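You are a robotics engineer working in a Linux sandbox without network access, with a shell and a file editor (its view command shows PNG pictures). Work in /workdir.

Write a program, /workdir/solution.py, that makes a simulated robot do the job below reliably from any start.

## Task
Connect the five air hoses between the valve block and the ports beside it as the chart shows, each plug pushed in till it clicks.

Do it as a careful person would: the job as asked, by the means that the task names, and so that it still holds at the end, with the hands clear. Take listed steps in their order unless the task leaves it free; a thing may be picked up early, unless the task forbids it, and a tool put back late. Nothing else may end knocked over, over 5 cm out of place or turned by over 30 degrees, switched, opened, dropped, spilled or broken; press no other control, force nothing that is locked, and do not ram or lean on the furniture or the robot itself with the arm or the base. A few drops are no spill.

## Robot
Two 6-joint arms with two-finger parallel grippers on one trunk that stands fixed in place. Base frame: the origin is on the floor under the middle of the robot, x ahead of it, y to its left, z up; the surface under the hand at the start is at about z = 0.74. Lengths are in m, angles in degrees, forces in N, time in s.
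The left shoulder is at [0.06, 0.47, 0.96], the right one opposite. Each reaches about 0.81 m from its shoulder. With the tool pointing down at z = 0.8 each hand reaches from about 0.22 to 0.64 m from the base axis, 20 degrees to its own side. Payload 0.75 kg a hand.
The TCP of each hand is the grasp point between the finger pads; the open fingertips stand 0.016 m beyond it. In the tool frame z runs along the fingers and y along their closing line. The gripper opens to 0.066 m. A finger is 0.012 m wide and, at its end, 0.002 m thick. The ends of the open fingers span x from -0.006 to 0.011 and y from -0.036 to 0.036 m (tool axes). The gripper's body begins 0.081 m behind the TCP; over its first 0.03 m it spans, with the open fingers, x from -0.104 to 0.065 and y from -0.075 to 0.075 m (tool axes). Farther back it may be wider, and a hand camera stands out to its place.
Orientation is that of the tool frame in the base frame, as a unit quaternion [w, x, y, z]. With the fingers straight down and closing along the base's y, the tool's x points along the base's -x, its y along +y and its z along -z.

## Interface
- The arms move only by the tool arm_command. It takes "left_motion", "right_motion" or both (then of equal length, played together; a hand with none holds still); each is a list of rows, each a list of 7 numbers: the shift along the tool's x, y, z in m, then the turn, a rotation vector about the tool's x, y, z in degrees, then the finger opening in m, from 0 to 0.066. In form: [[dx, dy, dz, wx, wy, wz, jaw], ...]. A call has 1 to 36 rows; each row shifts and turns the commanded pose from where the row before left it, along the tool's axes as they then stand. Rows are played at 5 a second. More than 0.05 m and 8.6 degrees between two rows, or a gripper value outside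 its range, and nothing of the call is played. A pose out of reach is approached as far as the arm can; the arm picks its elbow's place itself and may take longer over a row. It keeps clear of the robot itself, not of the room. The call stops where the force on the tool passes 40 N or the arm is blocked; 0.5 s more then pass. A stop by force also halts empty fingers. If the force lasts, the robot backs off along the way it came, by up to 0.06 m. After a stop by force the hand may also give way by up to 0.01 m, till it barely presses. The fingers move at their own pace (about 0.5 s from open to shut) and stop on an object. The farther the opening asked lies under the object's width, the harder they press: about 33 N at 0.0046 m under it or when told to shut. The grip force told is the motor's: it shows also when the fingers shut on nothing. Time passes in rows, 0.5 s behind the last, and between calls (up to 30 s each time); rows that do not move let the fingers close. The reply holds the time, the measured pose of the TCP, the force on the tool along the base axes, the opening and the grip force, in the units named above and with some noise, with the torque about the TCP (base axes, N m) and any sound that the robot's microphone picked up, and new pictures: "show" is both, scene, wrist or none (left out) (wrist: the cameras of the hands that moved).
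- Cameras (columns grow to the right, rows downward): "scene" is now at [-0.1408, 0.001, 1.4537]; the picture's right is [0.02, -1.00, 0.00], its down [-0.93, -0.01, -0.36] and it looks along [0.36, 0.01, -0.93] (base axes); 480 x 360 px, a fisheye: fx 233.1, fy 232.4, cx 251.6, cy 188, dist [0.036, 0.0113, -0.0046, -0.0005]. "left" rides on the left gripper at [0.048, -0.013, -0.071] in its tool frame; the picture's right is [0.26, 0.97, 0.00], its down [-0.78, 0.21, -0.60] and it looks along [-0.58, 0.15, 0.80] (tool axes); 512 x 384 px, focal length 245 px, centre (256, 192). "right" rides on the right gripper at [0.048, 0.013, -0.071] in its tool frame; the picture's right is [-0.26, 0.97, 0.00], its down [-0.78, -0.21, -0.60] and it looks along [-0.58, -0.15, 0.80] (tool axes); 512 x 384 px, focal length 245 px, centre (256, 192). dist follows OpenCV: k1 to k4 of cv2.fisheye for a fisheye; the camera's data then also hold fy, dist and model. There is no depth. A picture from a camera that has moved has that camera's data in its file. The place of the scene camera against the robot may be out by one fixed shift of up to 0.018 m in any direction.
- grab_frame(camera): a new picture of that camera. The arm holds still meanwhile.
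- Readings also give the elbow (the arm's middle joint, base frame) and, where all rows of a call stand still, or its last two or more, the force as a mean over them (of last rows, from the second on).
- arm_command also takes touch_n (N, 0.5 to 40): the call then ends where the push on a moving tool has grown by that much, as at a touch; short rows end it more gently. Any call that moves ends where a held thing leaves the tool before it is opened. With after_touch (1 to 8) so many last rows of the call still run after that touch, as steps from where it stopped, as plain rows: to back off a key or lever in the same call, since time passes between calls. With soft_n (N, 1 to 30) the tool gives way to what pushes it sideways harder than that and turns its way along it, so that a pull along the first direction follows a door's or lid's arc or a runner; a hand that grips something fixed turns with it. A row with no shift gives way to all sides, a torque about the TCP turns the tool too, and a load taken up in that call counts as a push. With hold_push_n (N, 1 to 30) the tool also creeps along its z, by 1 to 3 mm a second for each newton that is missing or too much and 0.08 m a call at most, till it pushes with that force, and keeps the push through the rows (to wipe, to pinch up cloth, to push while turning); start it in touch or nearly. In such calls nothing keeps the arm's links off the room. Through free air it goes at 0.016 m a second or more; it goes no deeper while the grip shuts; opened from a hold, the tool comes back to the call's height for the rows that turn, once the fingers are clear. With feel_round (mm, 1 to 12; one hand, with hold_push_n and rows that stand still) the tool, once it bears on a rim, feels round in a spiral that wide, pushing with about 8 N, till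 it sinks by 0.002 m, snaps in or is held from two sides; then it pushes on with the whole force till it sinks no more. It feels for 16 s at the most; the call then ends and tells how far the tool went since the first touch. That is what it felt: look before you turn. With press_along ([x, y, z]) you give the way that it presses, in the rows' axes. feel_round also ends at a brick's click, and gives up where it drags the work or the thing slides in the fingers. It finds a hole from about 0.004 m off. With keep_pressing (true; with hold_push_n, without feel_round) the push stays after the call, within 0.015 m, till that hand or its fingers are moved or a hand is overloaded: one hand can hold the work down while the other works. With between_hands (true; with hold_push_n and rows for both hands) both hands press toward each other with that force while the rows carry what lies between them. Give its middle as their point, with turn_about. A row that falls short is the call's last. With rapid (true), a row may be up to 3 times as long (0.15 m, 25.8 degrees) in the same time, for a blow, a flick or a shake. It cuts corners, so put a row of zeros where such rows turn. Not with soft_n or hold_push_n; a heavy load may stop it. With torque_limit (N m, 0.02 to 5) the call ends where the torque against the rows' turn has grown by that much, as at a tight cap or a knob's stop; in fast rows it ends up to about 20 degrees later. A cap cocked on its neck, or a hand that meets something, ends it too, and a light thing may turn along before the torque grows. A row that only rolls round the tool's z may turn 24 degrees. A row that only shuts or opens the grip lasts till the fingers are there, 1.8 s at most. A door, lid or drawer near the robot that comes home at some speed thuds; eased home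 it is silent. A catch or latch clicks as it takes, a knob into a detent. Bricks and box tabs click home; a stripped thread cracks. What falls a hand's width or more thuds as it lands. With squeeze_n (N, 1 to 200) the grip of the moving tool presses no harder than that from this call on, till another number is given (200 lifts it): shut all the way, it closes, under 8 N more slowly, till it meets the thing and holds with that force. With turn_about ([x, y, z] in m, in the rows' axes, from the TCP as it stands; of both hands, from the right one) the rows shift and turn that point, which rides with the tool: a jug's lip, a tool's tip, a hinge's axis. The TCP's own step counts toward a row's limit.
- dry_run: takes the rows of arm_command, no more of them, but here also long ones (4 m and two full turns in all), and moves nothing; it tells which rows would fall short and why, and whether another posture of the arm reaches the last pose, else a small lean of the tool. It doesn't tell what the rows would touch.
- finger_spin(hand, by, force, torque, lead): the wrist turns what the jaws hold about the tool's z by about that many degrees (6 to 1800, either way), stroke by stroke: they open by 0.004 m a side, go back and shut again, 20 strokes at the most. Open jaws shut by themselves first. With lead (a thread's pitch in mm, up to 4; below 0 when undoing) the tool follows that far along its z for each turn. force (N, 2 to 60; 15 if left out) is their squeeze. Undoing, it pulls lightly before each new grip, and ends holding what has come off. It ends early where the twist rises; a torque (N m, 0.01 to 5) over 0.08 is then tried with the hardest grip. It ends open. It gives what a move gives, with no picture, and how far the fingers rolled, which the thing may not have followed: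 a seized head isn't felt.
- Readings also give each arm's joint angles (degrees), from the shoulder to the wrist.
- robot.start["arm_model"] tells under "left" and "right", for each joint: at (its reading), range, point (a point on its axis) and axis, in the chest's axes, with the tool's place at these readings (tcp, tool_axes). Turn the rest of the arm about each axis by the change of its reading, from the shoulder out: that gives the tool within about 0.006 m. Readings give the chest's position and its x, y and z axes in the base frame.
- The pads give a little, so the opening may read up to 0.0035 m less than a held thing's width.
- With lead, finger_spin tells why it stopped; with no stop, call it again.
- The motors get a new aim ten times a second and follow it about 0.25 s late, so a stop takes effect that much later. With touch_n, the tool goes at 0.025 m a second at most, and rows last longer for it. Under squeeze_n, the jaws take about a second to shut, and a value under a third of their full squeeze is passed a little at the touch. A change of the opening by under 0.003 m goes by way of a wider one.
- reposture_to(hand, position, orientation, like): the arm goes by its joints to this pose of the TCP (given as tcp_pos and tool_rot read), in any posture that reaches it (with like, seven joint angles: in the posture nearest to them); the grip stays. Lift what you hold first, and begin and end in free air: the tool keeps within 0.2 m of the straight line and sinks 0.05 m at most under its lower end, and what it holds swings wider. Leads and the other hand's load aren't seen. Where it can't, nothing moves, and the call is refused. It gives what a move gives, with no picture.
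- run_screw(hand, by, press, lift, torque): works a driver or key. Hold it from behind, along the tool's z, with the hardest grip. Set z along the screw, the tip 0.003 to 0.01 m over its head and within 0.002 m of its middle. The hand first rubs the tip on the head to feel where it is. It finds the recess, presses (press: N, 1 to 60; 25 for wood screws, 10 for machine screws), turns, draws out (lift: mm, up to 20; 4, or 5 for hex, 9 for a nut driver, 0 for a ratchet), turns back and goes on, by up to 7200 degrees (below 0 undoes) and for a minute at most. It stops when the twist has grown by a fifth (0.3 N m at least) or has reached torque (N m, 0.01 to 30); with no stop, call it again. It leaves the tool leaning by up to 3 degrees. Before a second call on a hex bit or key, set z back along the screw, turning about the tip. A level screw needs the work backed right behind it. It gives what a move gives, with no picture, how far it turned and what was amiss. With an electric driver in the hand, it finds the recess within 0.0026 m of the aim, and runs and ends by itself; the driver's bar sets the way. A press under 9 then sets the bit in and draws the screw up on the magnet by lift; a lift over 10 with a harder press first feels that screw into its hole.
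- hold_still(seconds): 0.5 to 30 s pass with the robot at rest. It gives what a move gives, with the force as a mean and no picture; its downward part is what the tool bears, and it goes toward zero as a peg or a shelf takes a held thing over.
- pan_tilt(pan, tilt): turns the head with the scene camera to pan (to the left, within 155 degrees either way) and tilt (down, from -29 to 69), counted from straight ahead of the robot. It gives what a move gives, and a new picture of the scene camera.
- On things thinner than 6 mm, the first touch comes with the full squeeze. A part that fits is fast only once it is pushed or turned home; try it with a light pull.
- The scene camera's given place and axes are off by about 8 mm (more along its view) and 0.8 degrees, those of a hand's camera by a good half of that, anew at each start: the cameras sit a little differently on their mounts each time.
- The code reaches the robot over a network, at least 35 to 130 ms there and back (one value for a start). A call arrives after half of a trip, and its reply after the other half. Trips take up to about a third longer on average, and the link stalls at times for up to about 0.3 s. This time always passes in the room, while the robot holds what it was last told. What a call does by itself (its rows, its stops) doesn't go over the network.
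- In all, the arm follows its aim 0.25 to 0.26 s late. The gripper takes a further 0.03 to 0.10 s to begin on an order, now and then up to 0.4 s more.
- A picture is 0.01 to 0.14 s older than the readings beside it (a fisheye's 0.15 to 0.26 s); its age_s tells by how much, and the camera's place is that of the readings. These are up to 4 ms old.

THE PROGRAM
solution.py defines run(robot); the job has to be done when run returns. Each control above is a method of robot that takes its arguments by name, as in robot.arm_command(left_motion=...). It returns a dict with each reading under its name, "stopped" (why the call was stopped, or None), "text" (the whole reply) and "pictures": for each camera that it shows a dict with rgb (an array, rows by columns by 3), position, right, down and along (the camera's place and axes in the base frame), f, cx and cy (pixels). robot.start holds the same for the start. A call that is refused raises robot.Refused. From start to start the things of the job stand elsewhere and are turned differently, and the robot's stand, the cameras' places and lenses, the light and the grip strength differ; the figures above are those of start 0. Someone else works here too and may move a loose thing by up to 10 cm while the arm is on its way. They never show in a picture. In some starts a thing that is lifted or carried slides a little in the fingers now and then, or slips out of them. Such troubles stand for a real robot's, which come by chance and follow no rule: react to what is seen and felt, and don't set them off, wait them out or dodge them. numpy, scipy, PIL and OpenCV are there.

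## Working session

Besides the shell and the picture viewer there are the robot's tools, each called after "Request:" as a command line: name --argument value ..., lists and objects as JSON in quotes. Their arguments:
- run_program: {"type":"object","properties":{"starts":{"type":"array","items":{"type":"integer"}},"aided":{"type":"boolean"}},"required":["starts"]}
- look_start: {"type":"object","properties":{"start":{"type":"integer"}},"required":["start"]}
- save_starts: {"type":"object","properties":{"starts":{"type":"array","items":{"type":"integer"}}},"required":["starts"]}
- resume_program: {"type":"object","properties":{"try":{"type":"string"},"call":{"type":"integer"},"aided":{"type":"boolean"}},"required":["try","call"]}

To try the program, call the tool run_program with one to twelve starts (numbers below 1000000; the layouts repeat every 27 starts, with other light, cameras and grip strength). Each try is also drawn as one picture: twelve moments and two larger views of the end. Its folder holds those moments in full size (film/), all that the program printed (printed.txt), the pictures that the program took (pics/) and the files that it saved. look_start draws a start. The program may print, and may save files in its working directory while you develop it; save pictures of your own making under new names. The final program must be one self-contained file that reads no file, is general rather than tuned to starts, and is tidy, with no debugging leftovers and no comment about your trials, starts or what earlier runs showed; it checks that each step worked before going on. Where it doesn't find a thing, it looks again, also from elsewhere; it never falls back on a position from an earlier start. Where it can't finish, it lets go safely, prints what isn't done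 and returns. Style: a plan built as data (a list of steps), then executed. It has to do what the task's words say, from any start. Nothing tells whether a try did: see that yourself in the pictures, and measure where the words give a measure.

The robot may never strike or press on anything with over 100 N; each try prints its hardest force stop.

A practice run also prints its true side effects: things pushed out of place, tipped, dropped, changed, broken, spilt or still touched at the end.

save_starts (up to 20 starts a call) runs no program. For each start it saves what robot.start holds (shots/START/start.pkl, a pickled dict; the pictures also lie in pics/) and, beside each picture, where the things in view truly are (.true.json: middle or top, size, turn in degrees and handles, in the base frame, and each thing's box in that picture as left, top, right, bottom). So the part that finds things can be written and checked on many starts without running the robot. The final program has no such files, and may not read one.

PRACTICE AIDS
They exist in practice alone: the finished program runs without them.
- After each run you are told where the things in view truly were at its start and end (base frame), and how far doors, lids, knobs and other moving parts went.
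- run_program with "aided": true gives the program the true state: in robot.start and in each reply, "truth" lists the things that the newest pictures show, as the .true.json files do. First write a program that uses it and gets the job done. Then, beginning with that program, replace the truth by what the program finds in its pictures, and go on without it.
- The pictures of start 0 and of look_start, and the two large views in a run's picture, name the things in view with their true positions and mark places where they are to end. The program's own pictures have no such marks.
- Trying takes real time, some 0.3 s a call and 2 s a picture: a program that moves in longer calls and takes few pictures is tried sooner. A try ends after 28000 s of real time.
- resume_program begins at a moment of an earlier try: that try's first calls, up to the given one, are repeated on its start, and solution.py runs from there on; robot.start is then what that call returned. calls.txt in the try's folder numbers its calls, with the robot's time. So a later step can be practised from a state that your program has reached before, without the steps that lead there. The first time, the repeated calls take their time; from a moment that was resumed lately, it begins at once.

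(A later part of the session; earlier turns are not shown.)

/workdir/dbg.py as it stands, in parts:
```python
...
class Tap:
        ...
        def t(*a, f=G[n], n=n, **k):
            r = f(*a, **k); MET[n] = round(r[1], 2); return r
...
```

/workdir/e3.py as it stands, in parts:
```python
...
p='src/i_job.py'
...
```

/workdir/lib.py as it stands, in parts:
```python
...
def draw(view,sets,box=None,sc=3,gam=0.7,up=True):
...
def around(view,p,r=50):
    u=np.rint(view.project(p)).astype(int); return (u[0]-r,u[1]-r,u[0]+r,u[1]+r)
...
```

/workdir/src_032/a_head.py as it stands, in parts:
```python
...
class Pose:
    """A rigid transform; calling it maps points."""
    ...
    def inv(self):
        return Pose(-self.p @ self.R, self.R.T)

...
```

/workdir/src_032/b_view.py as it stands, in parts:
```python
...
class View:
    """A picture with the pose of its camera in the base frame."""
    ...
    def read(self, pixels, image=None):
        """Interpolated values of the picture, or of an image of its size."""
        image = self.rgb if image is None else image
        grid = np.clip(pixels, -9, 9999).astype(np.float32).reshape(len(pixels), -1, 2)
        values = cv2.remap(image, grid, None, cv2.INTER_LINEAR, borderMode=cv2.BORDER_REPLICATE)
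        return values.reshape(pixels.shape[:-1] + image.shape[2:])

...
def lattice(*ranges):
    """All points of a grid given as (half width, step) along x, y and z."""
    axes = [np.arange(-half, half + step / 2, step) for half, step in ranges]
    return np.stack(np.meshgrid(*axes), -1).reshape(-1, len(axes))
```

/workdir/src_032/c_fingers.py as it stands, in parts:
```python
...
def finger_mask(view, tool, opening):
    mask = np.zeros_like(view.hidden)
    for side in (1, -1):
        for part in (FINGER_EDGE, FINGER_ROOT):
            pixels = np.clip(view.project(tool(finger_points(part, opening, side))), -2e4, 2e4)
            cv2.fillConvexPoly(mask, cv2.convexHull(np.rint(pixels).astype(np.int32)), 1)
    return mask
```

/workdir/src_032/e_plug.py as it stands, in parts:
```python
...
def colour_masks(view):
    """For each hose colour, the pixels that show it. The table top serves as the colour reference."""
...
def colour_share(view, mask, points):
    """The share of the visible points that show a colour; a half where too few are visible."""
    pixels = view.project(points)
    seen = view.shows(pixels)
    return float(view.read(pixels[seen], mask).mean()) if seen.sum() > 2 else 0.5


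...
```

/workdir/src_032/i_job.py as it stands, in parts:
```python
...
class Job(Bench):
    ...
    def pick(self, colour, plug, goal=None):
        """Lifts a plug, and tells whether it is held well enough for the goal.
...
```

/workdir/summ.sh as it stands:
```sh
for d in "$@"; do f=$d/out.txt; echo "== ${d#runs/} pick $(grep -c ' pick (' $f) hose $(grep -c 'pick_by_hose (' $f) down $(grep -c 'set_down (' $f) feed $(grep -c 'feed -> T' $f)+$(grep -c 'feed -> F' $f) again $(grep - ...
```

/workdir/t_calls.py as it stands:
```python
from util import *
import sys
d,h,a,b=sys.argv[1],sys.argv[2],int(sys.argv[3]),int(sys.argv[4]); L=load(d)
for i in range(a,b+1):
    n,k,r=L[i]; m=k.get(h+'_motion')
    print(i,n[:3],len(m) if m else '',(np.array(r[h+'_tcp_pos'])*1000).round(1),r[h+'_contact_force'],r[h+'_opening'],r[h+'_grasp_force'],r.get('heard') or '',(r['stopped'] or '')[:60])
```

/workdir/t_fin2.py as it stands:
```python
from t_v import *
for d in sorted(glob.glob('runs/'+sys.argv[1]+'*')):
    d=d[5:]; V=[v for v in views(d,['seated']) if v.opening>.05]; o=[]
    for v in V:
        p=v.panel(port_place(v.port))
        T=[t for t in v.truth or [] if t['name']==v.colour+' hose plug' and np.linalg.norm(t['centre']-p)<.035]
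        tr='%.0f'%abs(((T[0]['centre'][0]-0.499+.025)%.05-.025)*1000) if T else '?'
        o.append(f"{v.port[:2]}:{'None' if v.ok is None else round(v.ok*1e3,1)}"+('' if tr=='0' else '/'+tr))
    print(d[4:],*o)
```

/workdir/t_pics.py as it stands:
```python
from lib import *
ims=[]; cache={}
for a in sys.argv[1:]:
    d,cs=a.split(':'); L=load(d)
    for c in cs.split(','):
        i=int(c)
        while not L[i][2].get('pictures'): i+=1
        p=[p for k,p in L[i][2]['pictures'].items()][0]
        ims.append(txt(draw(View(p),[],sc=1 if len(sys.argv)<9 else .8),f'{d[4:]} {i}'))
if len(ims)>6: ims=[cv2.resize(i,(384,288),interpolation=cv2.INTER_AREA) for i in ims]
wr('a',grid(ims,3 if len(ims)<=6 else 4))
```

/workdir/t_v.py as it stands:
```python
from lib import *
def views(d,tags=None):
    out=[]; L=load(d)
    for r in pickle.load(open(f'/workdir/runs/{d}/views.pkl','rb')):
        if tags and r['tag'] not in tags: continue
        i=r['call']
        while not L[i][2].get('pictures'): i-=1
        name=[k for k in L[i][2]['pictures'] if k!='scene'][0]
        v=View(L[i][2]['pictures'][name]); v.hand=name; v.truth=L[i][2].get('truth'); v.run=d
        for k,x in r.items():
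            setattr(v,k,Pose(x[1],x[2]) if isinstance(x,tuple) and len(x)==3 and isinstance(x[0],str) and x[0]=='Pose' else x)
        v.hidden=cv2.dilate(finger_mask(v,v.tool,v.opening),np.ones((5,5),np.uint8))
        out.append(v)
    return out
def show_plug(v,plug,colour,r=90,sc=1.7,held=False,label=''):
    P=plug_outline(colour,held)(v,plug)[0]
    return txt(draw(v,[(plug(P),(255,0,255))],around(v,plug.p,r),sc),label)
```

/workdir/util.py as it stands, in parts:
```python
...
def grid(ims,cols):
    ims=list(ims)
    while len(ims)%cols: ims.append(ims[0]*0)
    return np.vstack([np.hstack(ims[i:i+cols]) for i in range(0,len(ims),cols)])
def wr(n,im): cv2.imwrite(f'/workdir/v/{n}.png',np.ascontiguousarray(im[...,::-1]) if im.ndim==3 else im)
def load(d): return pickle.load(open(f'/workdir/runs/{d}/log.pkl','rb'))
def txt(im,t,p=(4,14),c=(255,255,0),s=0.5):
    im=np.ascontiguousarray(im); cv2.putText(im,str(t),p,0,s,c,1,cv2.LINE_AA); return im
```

```bash
cd /workdir && sh summ.sh runs/032_*; python t_fin2.py 032 | awk '{printf "%s ", $1; for(i=2;i<=NF;i++) if($i ~ /\//) printf "%s ", $i; print ""}'; cat brief.sh
```

```text
== 032_start130 pick 18 hose 2 down 6 feed 10+0 again 0 real 1660 cpu 164
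      1  something is in the fingers' way
      1  the red plug is no longer where it was seen
== 032_start144 pick 24 hose 10 down 13 feed 12+0 again 1 real 3006 cpu 296
      3  the hose is caught
      2  the left arm was stopped: the held thing left the tool; th
      1  the white plug is no longer where it was seen
== 032_start145 pick 19 hose 4 down 8 feed 10+0 again 0 real 1789 cpu 175
      1  the right arm was stopped: the held thing left the tool; 
== 032_start146 pick 16 hose 3 down 6 feed 10+0 again 0 real 1742 cpu 175
== 032_start148 pick 20 hose 5 down 8 feed 11+0 again 0 real 2141 cpu 207
      1  the fingers do not hold the thing
== 032_start151 pick 16 hose 0 down 6 feed 10+0 again 0 real 1514 cpu 166
== 032_start152 pick 16 hose 1 down 5 feed 10+0 again 0 real 1552 cpu 157
      1  the blue plug is no longer where it was seen
== 032_start171 pick 23 hose 5 down 9 feed 10+0 again 0 real 2272 cpu 272
      1  no hand can get at the plug
      4  the blue plug is no longer where it was seen
start130 
start144 2:None/? 2:None/? 2:None/? 3:None/? 3:None/? 3:None/? 4:0.4/1 4:0.1/1 4:0.2/1 EJ:0.1/1 EJ:0.7/1 EJ:0.1/1 
start145 
start146 
start148 SU:None/? SU:None/? SU:None/? 
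start151 
start152 4:0.9/1 4:-0.1/1 4:0.5/1 
start171 
# brief.sh dir from to
awk -v a=$2 -v b=$3 '{ if ($1+0>0) c=$1+0; if (c>=a && c<=b) print }' runs/$1/out.txt | grep -vE "${4:-search_from|aim_at}" | grep -vE "let_go \(\)|push_home ->|trouble: the (left|right) arm" | sed 's/  */ /g; s/ open0.015[23]//; s/choose_grasp -> //; s/row [0-9]* ([a-z]* hand): //' | cut -c1-${5:-125}
```

```bash
cd /workdir && grep -n -E "trouble|None|feed ->|push_again|draw_through" runs/032_start144/out.txt | grep -v metNone | cut -c1-150; echo; grep -n -B12 -A3 "SUCK None" runs/032_start148/out.txt | cut -c1-250 | head -30
```

```text
34:  trouble: the white plug is no longer where it was seen
79: 160    feed -> True -8.7,-0.0,-0.0 -7.0,0.6,-0.2 -3.8,-0.8,-0.5 -0.6,-0.5,0.8 1.8,0.2,-0.1 3.6,0.2,-0.5 5.9,0.2,-0.3 7.2,0.3,-0.2 7.9,0.2,-0.3 8.9
105: 216    feed -> True -8.9,-0.9,0.4 -5.8,0.4,0.4 -2.9,-0.4,0.3 0.5,0.2,-0.4 1.2,-0.4,-0.2 3.7,0.0,-0.3P2 6.3,-0.0,-0.2P2 7.8,-0.0,-0.6P2 8.2,0.1,-0
117: 234    ! None row 9 (left hand): the held thing left the tool; the comman 
118:  trouble: the left arm was stopped in row 9 (left hand): the held thing left the tool; the commanded pose is now the measured one
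131: 267    feed -> True -8.2,0.7,0.6 -4.9,-0.1,-0.4 -2.3,0.1,0.2 0.8,-0.0,-0.2 2.7,0.1,-0.0 4.1,0.3,-0.3 4.3,0.3,-0.3 6.9,0.2,-0.2P2 7.5,0.3,-0.2P2 7
147: 304    feed -> True -8.9,0.4,0.5 -6.7,0.1,-0.4 -4.0,-0.0,-0.4 -1.4,0.8,0.1 0.8,0.4,-0.2 0.9,0.6,-0.2 3.1,-0.1,-0.0P2 6.5,0.2,-0.1P2 7.4,0.2,0.1P2
183: 350    ! None row 9 (right hand): the force on the tool changed by as muc 
185: 352    ! None row 3 (right hand): the force on the tool changed by as muc 
201: 395    feed -> True -9.4,0.5,0.2 -6.0,1.1,0.9 -2.4,-1.0,0.9 -2.4,-0.9,0.5 -0.5,0.5,-0.1 -0.4,0.9,-0.5 0.2,-0.0,-3.7P2 1.6,0.6,-3.0P4 2.4,0.8,-3.2
213: 430    feed -> True -8.9,0.7,0.7 -6.0,0.3,0.5 -3.0,-0.6,0.2 -0.3,-0.8,0.5 1.8,0.0,0.3 3.5,-0.2,0.4 5.3,0.0,0.2 6.5,-0.0,0.3 7.4,-0.1,0.0 7.9,-0.0
222: 446  draw_through (<-202 155 6.7 h97 t0> (5 1))
227: 465    feed -> True -8.9,1.2,0.5 -6.0,0.3,0.2 -3.4,0.4,-0.6 -0.8,0.4,-0.7 1.1,0.1,-0.4 2.8,-0.3,-0.0 3.8,-0.1,-0.1 6.6,-0.2,-0.1P2 7.7,-0.1,-0.2P
241: 501    feed -> True -9.6,0.6,0.8 -7.2,0.2,0.0 -4.0,0.7,-0.9 -1.4,-1.0,-0.9 1.2,-0.3,0.5 2.5,-0.2,-0.2 3.1,0.2,-0.1 4.0,0.0,-0.2P2 6.6,0.0,-0.3P4 
251: 518  draw_through (<-123 26 8.3 h-90 t-0> (4 1))
256: 536    feed -> True -9.3,-0.0,0.1 -6.1,-0.5,0.1 -3.6,-0.5,-0.2 -0.9,-0.5,0.1 0.6,0.0,0.4 2.2,0.1,0.1 3.9,0.0,0.0 5.4,-0.0,0.1 6.4,0.1,0.1 7.3,0.1
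270: 570    feed -> True -9.2,0.7,0.8 -6.7,-0.2,-0.2 -4.3,1.0,0.1 -2.3,-0.2,-0.4 0.3,0.3,0.8 1.9,0.5,0.7 2.8,0.4,0.7 5.2,0.4,0.8P2 6.4,0.4,0.5P2 6.8,0
273: 579    plug_in_port -> 2 None []
274: 580    plug_in_port -> 2 None []
275: 581    plug_in_port -> 2 None []
295: 611      ! None row 6 (left hand): the force on the tool changed by as much 
325: 651    ! None row 4 (left hand): the force on the tool changed by as much 
327:  trouble: the hose is caught
358:  trouble: the hose is caught
386: 731      ! None row 2 (left hand): the held thing left the tool; the comman 
387: 732      ! None row 2 (left hand): the held thing left the tool; the comman 
388: 733      ! None ft hand): the held thing left the tool; the commanded pose  
389: 734      ! None row 2 (left hand): the held thing left the tool; the comman 
390:  trouble: the left arm was stopped in row 2 (left hand): the held thing left the tool; the commanded pose is now the measured one
416: 770      ! None row 3 (left hand): the held thing left the tool; the comman 
420: 776      ! None row 3 (left hand): the force on the tool changed by as much 
422:  trouble: the hose is caught
462: 849    feed -> True -8.6,-0.7,-0.4 -5.9,0.7,-0.1 -2.4,0.5,-0.2 -0.7,-1.5,-0.3 -0.5,-1.7,-0.5 -0.3,-1.6,-0.6P2 2.4,0.1,0.2P4 4.1,0.0,0.2P4 6.3,-0.
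465: 859    plug_in_port -> 3 None []
466: 860    plug_in_port -> 3 None []
467: 861    plug_in_port -> 3 None []
468: 864    push_again (4 0.000197)
482: 916    feed -> True -9.1,2.0,-0.1 -5.8,-1.3,-0.6 -3.3,1.1,1.3 -2.2,2.3,1.5 -2.5,0.2,-0.6 0.6,0.5,-0.2 2.2,0.1,-0.0 2.6,0.0,0.1 5.5,0.1,-0.2P2 6.1

249- 512  pick (yellow <-236 56 8.7 h102 t-0> (4 1))
250- 512    choose -> (True G(r f0 p22 l0 j29 room110 ease8))
251- 515    spot_plug -> <-236 54 11.0 h101 t0> crowd0.00 err[-5.4  1.  -0.2] 0 tilt90
252- 515    choose -> (False G(r f0 p22 l0 j29 room112 ease8))
253- 521  pick -> True held[4.6 0.1 8.1] p23 met0.64 open0.0152 err[-5.5 -0.1  0.2] 0 tilt90
254- 521  push_home (yellow 4)
255- 522    aim_at -> tip[-55.9  -0.6  31.7] d[ 0.4 -0.   0.9] met0.68 held[4.5 0.1 8.1] p23 met0.54 open0.0152
256- 523    aim_at -> tip[-25.3  -1.1   7.5] d[0.1 0.6 0.1] met0.76 held[4.7 0.1 8.1] p23 met0.59 open0.0152
257- 524    aim_at -> tip[-11.6   0.5   1.3] d[0. 0. 0.] met0.74 held[5.2 0.3 7.2] p23 met0.64 open0.0152
258- 539    feed -> True -8.2,0.3,1.2 -5.5,0.7,-0.7 -2.4,-0.1,0.2 0.2,-0.1,0.8 0.8,0.2,0.5 1.9,0.2,0.9P2 3.6,0.1,0.8P4 5.2,0.3,0.8P4 6.6,0.4,0.5P4 7.3,0.5,0.6P4 8.1,0.5,0.6P6 9.9,0.5,0.5P8 12.0,0.4,0.5P8* 12.1,0.6,0.4P11 11.9,0.2,0.8
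259- 539  push_home -> True
260- 543  check_ports ()
261: 554    plug_in_port -> SUCK None []
262: 555    plug_in_port -> SUCK None []
263: 556    plug_in_port -> SUCK None []
264- 560  search_from -> (-0.2 0.31) 
265- 561  search_from -> (-0.2 0.155) 
266- 563  search_from -> (-0.2 0) 
```

```bash
cd /workdir && cat t_hist.py; cat > t_out.py <<'E'
from util import *
import sys
d,c=sys.argv[1:3]; y=float(sys.argv[3]); L=load(d); last=None
for i,(n,k,r) in enumerate(L):
    T=[t for t in r.get('truth') or [] if t['name']==c+' hose plug' and abs(t['centre'][1]-y)<0.06]
    if T and r.get('pictures'):
        s=[t['centre'] for t in T]
        if s!=last: print(i,s,end=' | ')
        else: print(i,end=' ')
        last=s
print()
E
python t_out.py 032_start148 white -0.195 | tail -c 700; python t_out.py 032_start144 blue 0.025 | cut -c1-700
```

```text
from lib import *
import re
def hist(d,colour,port):
    L=load(d); p=np.array(re.search(r'left n\d+ panel \[(.*?)\]',open(f'runs/{d}/out.txt').read())[1].split(),float)+port_place(port); last=None
    for i,(n,k,r) in enumerate(L):
        if r.get('heard'): print('  ',i,r['heard'],end=';')
        if not r.get('pictures'): continue
        T=[t for t in r.get('truth') or [] if t['name']==colour+' hose plug' and np.linalg.norm(t['centre']-p)<.035]
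        if T:
            s=(T[0]['centre'],T[0].get('tilt'))
            if s!=last: print('\n',i,s,T[0]['yaw'],end='')
            last=s
    print()
hist(*sys.argv[1:])
 | 255 [[0.463, -0.195, 0.793]] | 256 [[0.475, -0.195, 0.785]] | 274 [[0.499, -0.195, 0.785]] | 276 278 280 282 288 295 297 303 304 305 306 324 325 327 328 329 331 333 [[0.499, -0.195, 0.784]] | 336 338 344 352 354 356 364 [[0.498, -0.195, 0.784]] | 372 [[0.434, -0.242, 0.749]] | 374 376 378 379 380 381 382 384 386 388 390 397 [[0.433, -0.242, 0.748]] | 405 407 409 415 [[0.432, -0.249, 0.748]] | 584 [[0.434, -0.249, 0.749]] | 586 593 [[0.405, -0.242, 0.776]] | 599 [[0.484, -0.197, 0.748]] | 601 608 [[0.455, -0.199, 0.777]] | 609 [[0.432, -0.195, 0.816]] | 610 [[0.462, -0.197, 0.793]] | 611 [[0.477, -0.196, 0.785]] | 632 [[0.499, -0.195, 0.785]] | 634 635 636 637 639 640 641 642 643 644 645 
187 [[0.339, -0.026, 0.748]] | 191 197 [[0.339, -0.025, 0.77]] | 199 [[0.429, 0.025, 0.817]] | 200 [[0.462, 0.024, 0.794]] | 201 [[0.474, 0.025, 0.786]] | 220 [[0.499, 0.025, 0.785]] | 221 223 224 226 233 234 239 241 243 250 251 252 253 271 273 274 275 277 278 280 286 287 288 289 308 310 312 315 317 319 325 332 [[0.448, 0.028, 0.749]] | 334 336 339 342 348 [[0.447, 0.028, 0.748]] | 359 [[0.451, 0.003, 0.751]] | 361 362 364 371 [[0.452, 0.002, 0.754]] | 373 [[0.419, -0.01, 0.751]] | 374 [[0.42, -0.011, 0.75]] | 375 401 [[0.421, -0.011, 0.749]] | 403 405 411 412 413 414 434 436 438 440 446 448 [[0.422, -0.011, 0.749]] | 449 450 469 471 472 474 476 482 483 484 485 505 507 509 511 518 [[0.421, -
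```

```bash
cd /workdir && sh brief.sh 032_start148 350 374 "aim_at" 170; grep -E "^ *2[67][0-9] *feed" runs/032_start148/out.txt; echo; sh brief.sh 032_start144 308 334 aim_at 170; grep -E "^ *216 *feed" runs/032_start144/out.txt; python t_calls.py 032_start148 right 363 372; python t_calls.py 032_start144 left 324 332;  python t_pics.py 032_start148:356,364,372 032_start144:319,325,332
```

```text
 352 search_from -> (-0.2 0.155) g0.89<-219 161 6.9 h58 t-1>
 354 search_from -> (-0.2 -0.16) g0.77<-25 -161 7.4 h-58 t-0>
 354 pick (green <-25 -161 7.4 h-58 t-0> (BLOW -1))
 354 choose -> (True G(r f0 p42 l16 j29 room7 ease13))
 356 spot_plug -> <-25 -159 11.3 h-63 t0> crowd0.00 err[-3.6 5.6 0.1] 1 tilt90
 356 choose -> (False G(r f0 p42 l16 j29 room7 ease11))
 357 go -> off[ 2. -1.8 6.9] 1 F[-7.2 -8.3 11.6] open0.0296
 364 pick -> False held[ 5.1 0.1 12.2] p43 met0.46 open0.016 err[-1.8 3.7 -1.6] 1 tilt89
 364 set_down (green (BLOW -1))
 366 ! pop 
 369 set_down -> <-184 -160 8.0 h-62 t0>
 372 search_from -> (-0.2 0.155) g0.75<-216 258 7.2 h105 t0>
 374 search_from -> (-0.2 -0.16) g0.60<-187 -168 7.6 h-108 t-0>
 270    feed -> True -6.6,1.2,0.3 -5.5,-0.6,-0.2 -1.9,-0.5,0.2 0.7,-0.0,0.5 2.4,-0.1,0.9 3.2,-0.1,0.7 5.6,-0.1,0.7P2 7.0,-0.0,0.7P2 7.1,-0.1,0.6P2 7.5,-0.1,0.6P4 7.8,-0.2,0.3P6 11.8,0.3,0.4P8* 12.6,0.2,0.5P11 12.6,-0.1,0.5

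 310 search_from -> (-0.2 0.155) w0.82<-118 95 8.1 h152 t1> w0.57<-66 57 8.0 h-30 t-0>
 312 search_from -> (-0.2 -0.32) w0.82<-188 -270 7.2 h-126 t1>
 312 pick (white <-118 95 8.1 h152 t1> (1 1))
 312 choose -> (False G(l f0 p0 l0 j29 room47 ease9))
 315 spot_plug -> <-121 97 10.0 h147 t-6> crowd0.13 err[-0.9 1.6 -2.6] 1 tilt85
 315 choose -> (False G(l f0 p0 l0 j29 room54 ease7))
 315 is_covered -> COVERED
 315 pick_by_hose (white <-121 97 10.0 h147 t-6>)
 317 choose -> (<-82 76 6.0 h150 t0>)
 317 choose -> (False G(l f0 p0 l0 j19 room19 ease6))
 319 spot_hose -> <-85 67 6.0 h135 t0>
 319 choose -> (False G(l f0 p0 l-8 j19 room24 ease-1))
 321 go -> False off[-0.6 -0.4 3.8] 0 F[-6. 6. 9.1] open0.019
 325 close_on -> open0.0036
 326 pick -> False held[-43. 4.4 5.4] p-2 met0.51 open0.0036 err[-3. 4.2 9.4] -10 tilt58
 326 set_down (white (1 1))
 327 ! pop 
 328 go -> False off[ 1.3 -3.6 3.9] 1 F[-3.2 3.7 5.4] open0.0036
 330 set_down -> <-220 100 8.0 h146 t0>
 332 search_from -> (-0.2 0.155) w0.81<-215 95 8.1 h141 t-1>
 334 search_from -> (-0.2 -0.32) w0.81<-168 -259 7.4 h-127 t1>
 334 pick (white <-215 95 8.1 h141 t-1> (1 1))
 334 choose -> (True G(l f0 p22 l32 j29 room46 ease6))
 216    feed -> True -8.9,-0.9,0.4 -5.8,0.4,0.4 -2.9,-0.4,0.3 0.5,0.2,-0.4 1.2,-0.4,-0.2 3.7,0.0,-0.3P2 6.3,-0.0,-0.2P2 7.8,-0.0,-0.6P2 8.2,0.1,-0.6P2 8.7,-0.0,-0.8P4 9.4,-0.2,-0.8P6 10.8,-0.1,-0.8P8 12.4,-0.0,-0.8P8* 13.8,0.0,-0.8P11 13.7,-0.1,-0.6
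363 arm 4 [ 483.5 -184.   761.4] [-7.2, -5.7, 10.5] 0.016 29.0  
364 arm 6 [ 455.8 -187.9  775.5] [5.5, 3.8, -3.4] 0.016 28.7  
365 rep  [ 455.9 -188.   775.8] [0.1, -2.0, -1.2] 0.016 28.8  
366 arm 12 [ 321.9 -181.9  784.6] [-0.7, -3.6, 2.4] 0.016 29.3 pop 
367 arm 7 [ 325.1 -181.8  764.3] [-2.7, -3.5, 3.0] 0.016 28.8  
368 arm 4 [ 325.4 -180.3  763.5] [-0.6, 0.6, 1.5] 0.0269 0.3  
369 arm 4 [ 324.6 -181.1  799.8] [2.6, 5.0, -2.9] 0.0269 0.0  
370 arm 4 [ 323.6 -181.7  801. ] [2.5, 4.2, -3.0] 0.0659 0.1  
371 arm 24 [ 297.4 -383.3  981.1] [3.7, 2.2, 1.0] 0.0659 0.2  
372 arm  [ 297.1 -383.5  981. ] [3.9, 1.6, 0.1] 0.0659 0.0  
324 arm 4 [421.5  49.  758.5] [-3.7, 4.2, 5.9] 0.0036 4.2  
325 arm 5 [417.9  44.2 782.1] [3.2, -4.9, -4.0] 0.0036 4.2  
326 arm 2 [417.4  44.3 782.4] [0.1, -1.1, -2.5] 0.0036 4.1  
327 arm 9 [323.4  51.  778.6] [-2.5, 4.2, 1.5] 0.0036 4.6 pop 
328 arm 7 [324.6  49.2 762.5] [-3.2, 3.7, 5.4] 0.0036 4.5  
329 arm 4 [326.6  50.  763.1] [-0.2, 0.2, 5.4] 0.0144 0.1  
330 arm 4 [327.3  49.6 802.3] [0.2, -0.7, -2.6] 0.0146 0.1  
331 arm 4 [327.2  49.3 803.9] [2.2, -4.1, -2.7] 0.066 0.0  
332 arm 35 [308.4 137.3 954.2] [3.5, -4.9, -1.7] 0.066 0.0  
```

View /workdir/v/a.png

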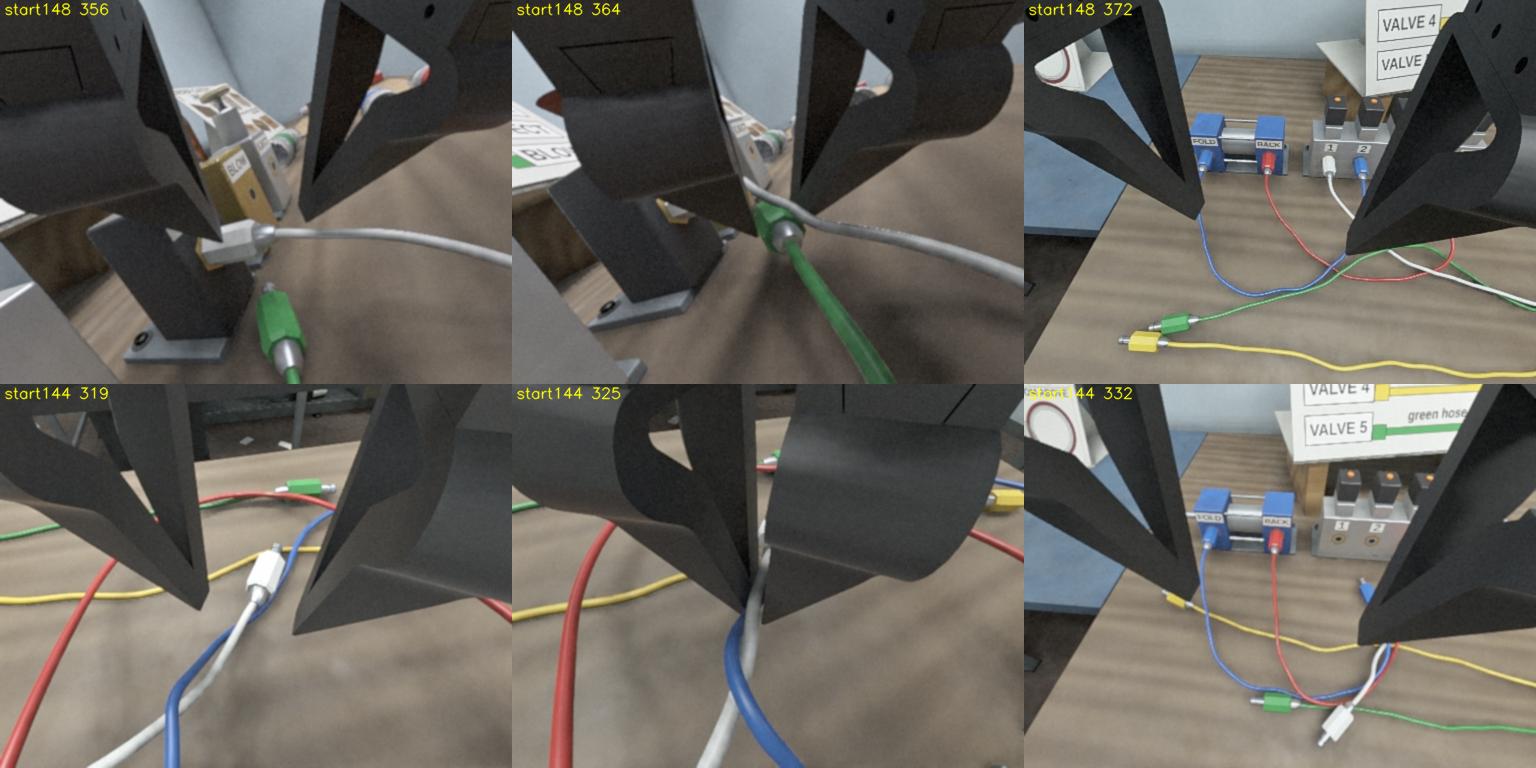

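```bash
cd /workdir && grep -c "! pop" runs/0[23]*/out.txt | grep -v ":0"; ls runs/0[23]*/out.txt | wc -l; grep -h "^ *[0-9]* *! [a-z]" runs/0[23]*/out.txt | awk '{print $3}' | sort | uniq -c; sed -n 60,209p src/e_plug.py; cat t_v.py
```

```text
runs/020_start15/out.txt:1
runs/020_start25/out.txt:1
runs/021_start2/out.txt:1
runs/032_start144/out.txt:2
runs/032_start148/out.txt:1
58
      6 pop
    if len(points) > 2:
        shape = silhouette(view, pose, points)
        cv2.fillConvexPoly(image, shape, value)
        cv2.polylines(image, [shape], True, value, 2 * margin)


def hide(view, pose, points, margin=2):
    """Marks a convex body as hiding what lies behind it."""
    paint(view.hidden, 1, view, pose, points, margin)


def colour_masks(view):
    """For each hose colour, the pixels that show it. The table top serves as the colour reference."""
    log = np.log(view.rgb + 8)
    shade = np.dstack([log[..., 0] - log[..., 1], log[..., :2].mean(2) - log[..., 2], log.mean(2)])
    wood = (np.abs(shade[..., :2] - WOOD) < [0.1, 0.15]).all(2) & (shade[..., 2] > 4) & (view.hidden == 0)
    shade -= np.median(shade[wood], 0) if wood.sum() > 2000 else np.r_[WOOD, 4.7]
    nearby = cv2.blur(shade[..., 2] * wood, (61, 61)) / (cv2.blur(wood.astype(np.float32), (61, 61)) + 0.02)
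    red, yellow, light = shade[..., 0], shade[..., 1], shade[..., 2] - nearby
    masks = {"red": (red > 0.27) & (yellow < 0.7 * red),
             "green": (red < -0.3) & (yellow > 0.5 * red - 0.03),
             "blue": (yellow < -0.45) & (red < -0.1),
             "yellow": (yellow > 0.24 - 0.25 * np.clip(light, 0, 0.6)) & (np.abs(red + 0.04) < 0.18),
             "white": (light > 0.15) & (np.abs(yellow + 0.26) < 0.16) & (np.abs(red + 0.14) < 0.12)}
    return {colour: mask.astype(np.float32) for colour, mask in masks.items()}


def colour_share(view, mask, points):
    """The share of the visible points that show a colour; a half where too few are visible."""
    pixels = view.project(points)
    seen = view.shows(pixels)
    return float(view.read(pixels[seen], mask).mean()) if seen.sum() > 2 else 0.5


def body_share(view, mask, plug):
    return colour_share(view, mask, plug(lattice((0.008, 0.002), (0.004, 0.002), (0, 1)) + [0.002, 0, 0.006]))


def rim_share(view, mask, plug):
    return colour_share(view, mask, plug(lattice((0.012, 0.003), (0.014, 0.028), (0, 1))))


def crowding(view, masks, colours, thing, height=0.0):
    """The share of the span of the open fingers round a thing, up to a height over it, that hoses take up."""
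    span = lattice((0.009, 0.002), (0.015, 0.001), (height / 2, 0.006)) + [0.002, 0, height / 2]
    return sum(colour_share(view, masks[colour], level(thing)(span)) for colour in colours)


def bare_share(view, colour, plug):
    """The share of a plug's body that no other hose covers. Hides the plug's metal parts in the view."""
    masks, body = view.masks or colour_masks(view), np.zeros_like(view.hidden)
    cv2.fillConvexPoly(body, silhouette(view, plug, lathe(BODY * [1, 0.88], 8)), 1)
    hide(view, plug, lathe(np.r_[TAIL, [[-0.035, 0.005]]], 8))
    hide(view, plug, lathe(NOSE, 8))
    body = (body > 0) & (view.hidden == 0)
    if body.sum() < 50:
        return 1.0
    if colour == "white":
        return 1 - sum(mask[body].mean() for other, mask in masks.items() if other != colour)
    return masks[colour][body].mean()


def hose_share(view, mask, plug):
    run = np.arange(0.004, 0.02, 0.002)[:, None]
    return max(colour_share(view, mask, plug(X * TAIL[0, 0] + run * [-1, bend, -0.1]))
               for bend in np.arange(-0.45, 0.5, 0.15))


def plan_of(view, mask, window, half):
    """A mask as it would be seen from straight above a window of the table, and the places of its cells."""
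    x, y = np.mgrid[-half[0]:half[0]:PLAN_STEP, -half[1]:half[1]:PLAN_STEP]
    places = window(np.dstack([x, y, 0 * x]))
    pixels = view.project(places)
    return view.read(pixels, mask) * view.shows(pixels), places


def plug_shape(along, across):
    """Weights that answer to a plug's body with its hose behind it."""
    outside = np.maximum(np.abs(along) - 0.013, across - PLUG_RADIUS)
    body, rim = outside < 0, (outside > 0.003) & (outside < 0.008)
    hose = (np.abs(along + 0.031) < 0.007) & (across < HOSE_RADIUS)
    return body / body.sum() - rim / rim.sum() + 0.15 * hose / hose.sum()


def hose_shape(along, across):
    """Weights that answer to a straight piece of hose."""
    core = (np.abs(along) < 0.012) * np.maximum(0, 1 - (across / HOSE_RADIUS) ** 2)
    flanks = (np.abs(along) < 0.012) & (across > 0.005) & (across < 0.009)
    return core / core.sum() - 1.5 * flanks / flanks.sum()


def matches(plan, places, shape, least, count):
    """Places and headings at which a shape fits the plan, the best first."""
    x, y = np.mgrid[-26:27, -26:27] * PLAN_STEP
    headings, answers = np.arange(0, 360, 15), []
    for heading in headings:
        along, across, _ = np.moveaxis(np.dstack([x, y, 0 * x]) @ turn(Z * heading), 2, 0)
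        answers.append(cv2.filter2D(plan, -1, shape(along, np.abs(across)), borderType=cv2.BORDER_CONSTANT))
    best, which = np.max(answers, 0), np.argmax(answers, 0)
    for _ in range(count):
        at = np.unravel_index(best.argmax(), best.shape)
        if best[at] < least:
            break
        best[np.linalg.norm(places - places[at], axis=2) < 0.016] = 0
        yield places[at], headings[which[at]]


def find_plugs(view, mask, colour, window, half, raised=False):
    """Plugs of one colour that lie in a window of the table, as (quality, pose)."""
    outline, shifts, found = plug_outline(colour), lattice((0.004, 0.001), (0.004, 0.001), (0, 1)), []
    spread = [0.005, 0.005, 0.005, 15, 10, 8] if raised else [0.005, 0.005, 0.002, 4, 3, 8]
    for place, lie in matches(*plan_of(view, mask, window, half), plug_shape, 0.4, 4):
        fits = []
        for heading in (lie, lie + 180):
            poses = [Pose(place, window.R @ turn(Z * (heading + more))) for more in range(-24, 25, 8)]
            scores = np.array([shift_scores(view, outline, pose, shifts) for pose in poses])
            which, shift = np.unravel_index(scores.argmax(), scores.shape)
            plug, met = fit_outline(view, outline, poses[which].shifted(shifts[shift]), spread, reaches=(4, 3, 2))
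            fits.append((met + 0.2 * hose_share(view, mask, plug) - 0.5 * rim_share(view, mask, plug), plug))
        quality, plug = max(fits, key=lambda fit: fit[0])
        if quality > 0.55 and body_share(view, mask, plug) > 0.45:
            found.append((quality, plug))
    return found


def find_hose(view, masks, colour, window, half):
    """Pieces of one hose in a window of the table, as (crowding by the other hoses, pose)."""
    pieces = [Pose(place, window.R @ turn(Z * heading))
              for place, heading in matches(*plan_of(view, masks[colour], window, half), hose_shape, 0.5, 24)]
    return [(crowding(view, masks, set(TINTS) - {colour}, piece), piece) for piece in pieces]


def track_held(view, colour, expected, within):
    """Where a plug sits between the fingers (tool frame), and how much of its outline is met."""
    outline, spread = plug_outline(colour, held=True), [0.003, 0.0004, 0.003, 3, 6, 1]
    along, side = unit(expected.R[:, 0] * [1, 0, 1]), Y * np.sign(expected.R[1, 1])
    centred = view.tool * Pose(expected.p * [1, 0, 1], np.c_[along, side, np.cross(along, side)])
    shifts = lattice((within, within / 8), (0, 1), (within, within / 8)) @ centred.R.T
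    fits = [fit_outline(view, outline, centred, spread, reaches=(3, 2, 2))]
    for tilt in (0, -8, 8, -16, 16, -28, 28):
        pose = centred * Pose(R=turn(Y * tilt))
        scores = shift_scores(view, outline, pose, shifts)
        for _ in range(2):
            shift = shifts[scores.argmax()]
            scores[np.linalg.norm(shifts - shift, axis=1) < 0.003] = -1
            fits.append(fit_outline(view, outline, pose.shifted(shift), spread, reaches=(4, 3, 2)))
        if max(met for _, met in fits) > 0.65:
            break
    plug, met = max(fits, key=lambda fit: fit[1] - np.linalg.norm(centred.gap_to(fit[0]) * ([10] * 3 + [0.002] * 3)))
    return view.tool.inv() * plug, met
from lib import *
def views(d,tags=None):
    out=[]; L=load(d)
    for r in pickle.load(open(f'/workdir/runs/{d}/views.pkl','rb')):
        if tags and r['tag'] not in tags: continue
        i=r['call']
        while not L[i][2].get('pictures'): i-=1
        name=[k for k in L[i][2]['pictures'] if k!='scene'][0]
        v=View(L[i][2]['pictures'][name]); v.hand=name; v.truth=L[i][2].get('truth'); v.run=d
        for k,x in r.items():
            setattr(v,k,Pose(x[1],x[2]) if isinstance(x,tuple) and len(x)==3 and isinstance(x[0],str) and x[0]=='Pose' else x)
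        v.hidden=cv2.dilate(finger_mask(v,v.tool,v.opening),np.ones((5,5),np.uint8))
        out.append(v)
    return out
def show_plug(v,plug,colour,r=90,sc=1.7,held=False,label=''):
    P=plug_outline(colour,held)(v,plug)[0]
    return txt(draw(v,[(plug(P),(255,0,255))],around(v,plug.p,r),sc),label)
```

```bash
cd /workdir && cat > t_stow0.py <<'E'
from lib import *
import re
out=[]
for f in sorted(glob.glob('runs/02[0-7]*/views.pkl')+glob.glob('runs/032*/views.pkl')):
    d=f.split('/')[1]; L=load(d); V=pickle.load(open(f,'rb')); mounts={}
    for r in V:
        i=r['call']
        while not L[i][2].get('pictures'): i-=1
        name=[k for k in L[i][2]['pictures'] if k!='scene'][0]; mounts[name]=(Pose(*r['tool'][1:]).inv()*Pose(*r['pose'][1:]),r['focal'])
    T=open(f'runs/{d}/out.txt').read()
    picks=[(int(a),b) for a,b in re.findall(r'^ *(\d+) +pick(?:_by_hose)? \((\w+)',T,re.M)]
    takens=[(r['call'],r['taken']) for r in V if 'taken' in r]
    for i,(n,k,r) in enumerate(L):
        if i==0 or not r.get('pictures'): continue
        name=[k for k in r['pictures'] if k!='scene'][0]
        if r[name+'_grasp_force']<1 or r[name+'_opening']>0.0175: continue
        c0,col=[p for p in picks if p[0]<i][-1]
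        if out and out[-1]['run']==d and out[-1]['c0']==c0: out[-1].setdefault('next',(r['pictures'][name],r[name+'_opening'])); continue
        nxt=min([p[0] for p in picks if p[0]>i]+[len(L)])
        m,fo=mounts[name]
        out.append(dict(run=d,i=i,c0=c0,colour=col,taken=[t for c,t in takens if c<=i][-1],pic=r['pictures'][name],opening=r[name+'_opening'],mount=(m.p,m.R),focal=fo,pop=any('pop' in str(x[2].get('heard')) for x in L[i-2:nxt])))
    out=[o for o in out if set(o['taken'].values())-{o['colour']}]
pickle.dump(out,open('stow.pkl','wb')); print(len(out))
E
cat > t_stow.py <<'E'
from lib import *
O=pickle.load(open('stow.pkl','rb'))
def mk(o,pic,op):
    v=View(pic); v.tool=Pose(); v.pose=Pose(*o['mount']); v.focal=o['focal']; v.opening=op
    v.hidden=cv2.dilate(finger_mask(v,v.tool,op),np.ones((5,5),np.uint8)); return v
def zone(v): return lattice((0.008,0.002),(v.opening/2+0.003,0.001),(0.016,0.002))+[0.006,0,0.002]
def share(o,v):
    M=colour_masks(v); return max((colour_share(v,M[c],zone(v)),c) for c in set(o['taken'].values())-{o['colour']})
if __name__=='__main__':
    for o in O: o['s']=share(o,mk(o,o['pic'],o['opening']))
    O.sort(key=lambda o:-o['s'][0]); print(np.percentile([o['s'][0] for o in O],[50,75,90,95,98]),[(o['run'],o['i'],round(o['s'][0],2)) for o in O if o['pop']])
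    ims=[]
    for o in O[:36]:
        v=mk(o,o['pic'],o['opening']); n=share(o,mk(o,*o['next']))[0] if 'next' in o else -1
        ims.append(txt(txt(draw(v,[],around(v,np.array([0.006,0,0.006]),65),1.5),f"{o['run'][1:3]}_{o['run'][9:]} {o['i']} {'POP'*o['pop']}"),f"{o['s'][0]:.2f} {o['s'][1]} {n:.2f}",(4,188)))
    wr('a',grid(ims,9))
E
time python t_stow0.py && python t_stow.py
```

```text
508
[0.0099 0.0413 0.0608 0.0708 0.1049] [('032_start144', 813, 0.24), ('032_start144', 325, 0.14), ('032_start148', 364, 0.11), ('020_start25', 201, 0.04), ('021_start2', 231, 0.01)]
real	0m29.126s
user	0m10.475s
sys	0m4.677s
```

View /workdir/v/a.png

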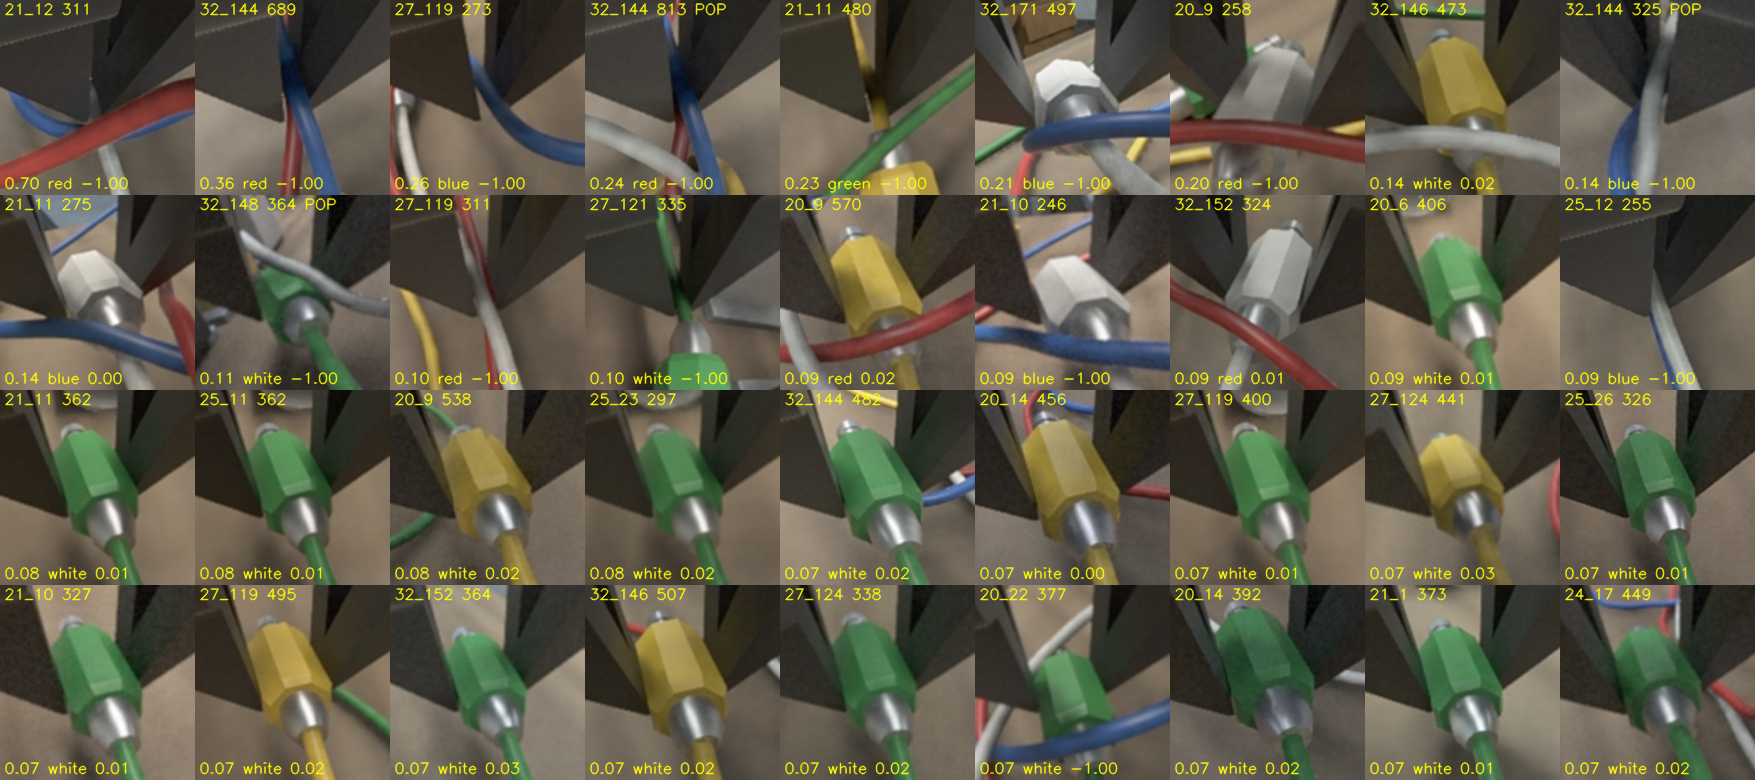

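```bash
cd /workdir && cat > t_stow2.py <<'E'
from t_stow import *
pos={('032_start144',689),('027_start119',273),('032_start144',813),('032_start144',325),('032_start148',364),('027_start119',311),('025_start12',255)}
for o in O:
    v=mk(o,o['pic'],o['opening']); M=colour_masks(v); o['v']=v; o['M']={c:M[c].astype(np.uint8) for c in set(o['taken'].values())-{o['colour']}}; v.rgb=v.rgb.astype(np.uint8); o['pic']=o['next']=None
for x0,x1,dy,z0,z1 in [(-.002,.014,.003,-.014,.018),(0,.012,.002,-.014,.014),(0,.010,.002,-.014,.016),(0.002,.008,.002,-.014,.018),(0.002,.012,.001,-.014,.010),(0.0,.008,.003,-.004,.018),(0.002,.014,.002,-.014,.002),(0.006,.012,.002,-.008,.016),(0.006,.014,.002,-.008,.004)]:
    S=[]
    for o in O:
        v=o['v']; P=lattice(((x1-x0)/2,0.001),(v.opening/2+dy,0.001),((z1-z0)/2,0.002))+[(x0+x1)/2,0,(z0+z1)/2]
        S.append(max(colour_share(v,m.astype(np.float32),P) for m in o['M'].values()))
    print((x0,x1,dy,z0,z1))
    for hose in (1,0):
        K=sorted([(s,(o['run'],o['i']) in pos) for s,o in zip(S,O) if (o['opening']<.01)==hose],reverse=True)
        print('   ',len(K),' '.join(f"{s:.2f}{'*'*p}" for i,(s,p) in enumerate(K) if i<12 or p))
E
python t_stow2.py
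```

```text
(-0.002, 0.014, 0.003, -0.014, 0.018)
    84 0.71 0.35* 0.26* 0.24* 0.20 0.13* 0.10* 0.09 0.08* 0.06 0.05 0.04
    424 0.20 0.20 0.14 0.13 0.10* 0.09 0.08 0.08 0.08 0.08 0.08 0.07
(0, 0.012, 0.002, -0.014, 0.014)
    84 0.49 0.42* 0.34* 0.22* 0.13* 0.10 0.10 0.09* 0.06* 0.06 0.04 0.04
    424 0.12 0.11* 0.11 0.08 0.06 0.06 0.06 0.06 0.05 0.05 0.05 0.05
(0, 0.01, 0.002, -0.014, 0.016)
    84 0.44* 0.34* 0.32 0.20* 0.15* 0.11 0.11 0.07* 0.07 0.05 0.04 0.02 0.02*
    424 0.12* 0.09 0.07 0.07 0.07 0.06 0.06 0.05 0.05 0.05 0.05 0.05
(0.002, 0.008, 0.002, -0.014, 0.018)
    84 0.49* 0.32* 0.20* 0.15 0.15* 0.12 0.12 0.06* 0.05 0.04 0.04 0.02 0.00*
    424 0.12* 0.09 0.07 0.06 0.06 0.06 0.05 0.05 0.05 0.05 0.05 0.05
(0.002, 0.012, 0.001, -0.014, 0.01)
    84 0.51* 0.35 0.33* 0.21* 0.15* 0.12 0.10 0.10* 0.06 0.04 0.03 0.02*
    424 0.11* 0.08 0.07 0.07 0.06 0.05 0.05 0.05 0.04 0.04 0.04 0.04
(0.0, 0.008, 0.003, -0.004, 0.018)
    84 0.46* 0.36* 0.17* 0.16 0.12 0.05* 0.03* 0.03 0.02* 0.01 0.01 0.00
    424 0.09* 0.06 0.06 0.06 0.06 0.06 0.05 0.05 0.05 0.05 0.05 0.05
(0.002, 0.014, 0.002, -0.014, 0.002)
    84 0.50 0.49* 0.37* 0.29 0.18* 0.17 0.12 0.12* 0.07 0.04 0.03 0.02* 0.00*
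    424 0.12* 0.10 0.07 0.07 0.06 0.06 0.05 0.04 0.04 0.04 0.04 0.04
(0.006, 0.012, 0.002, -0.008, 0.016)
    84 0.67 0.44* 0.31* 0.21* 0.10* 0.09 0.08* 0.05 0.03 0.02 0.02 0.01*
    424 0.32 0.31 0.17 0.14 0.12 0.12 0.12 0.12 0.12 0.12 0.11 0.11 0.10*
(0.006, 0.014, 0.002, -0.008, 0.004)
    84 0.45 0.42* 0.38* 0.20* 0.10 0.08* 0.05* 0.03 0.01* 0.01 0.00 0.00
    424 0.13 0.12 0.09 0.07 0.07 0.07* 0.06 0.06 0.06 0.06 0.05 0.05
```

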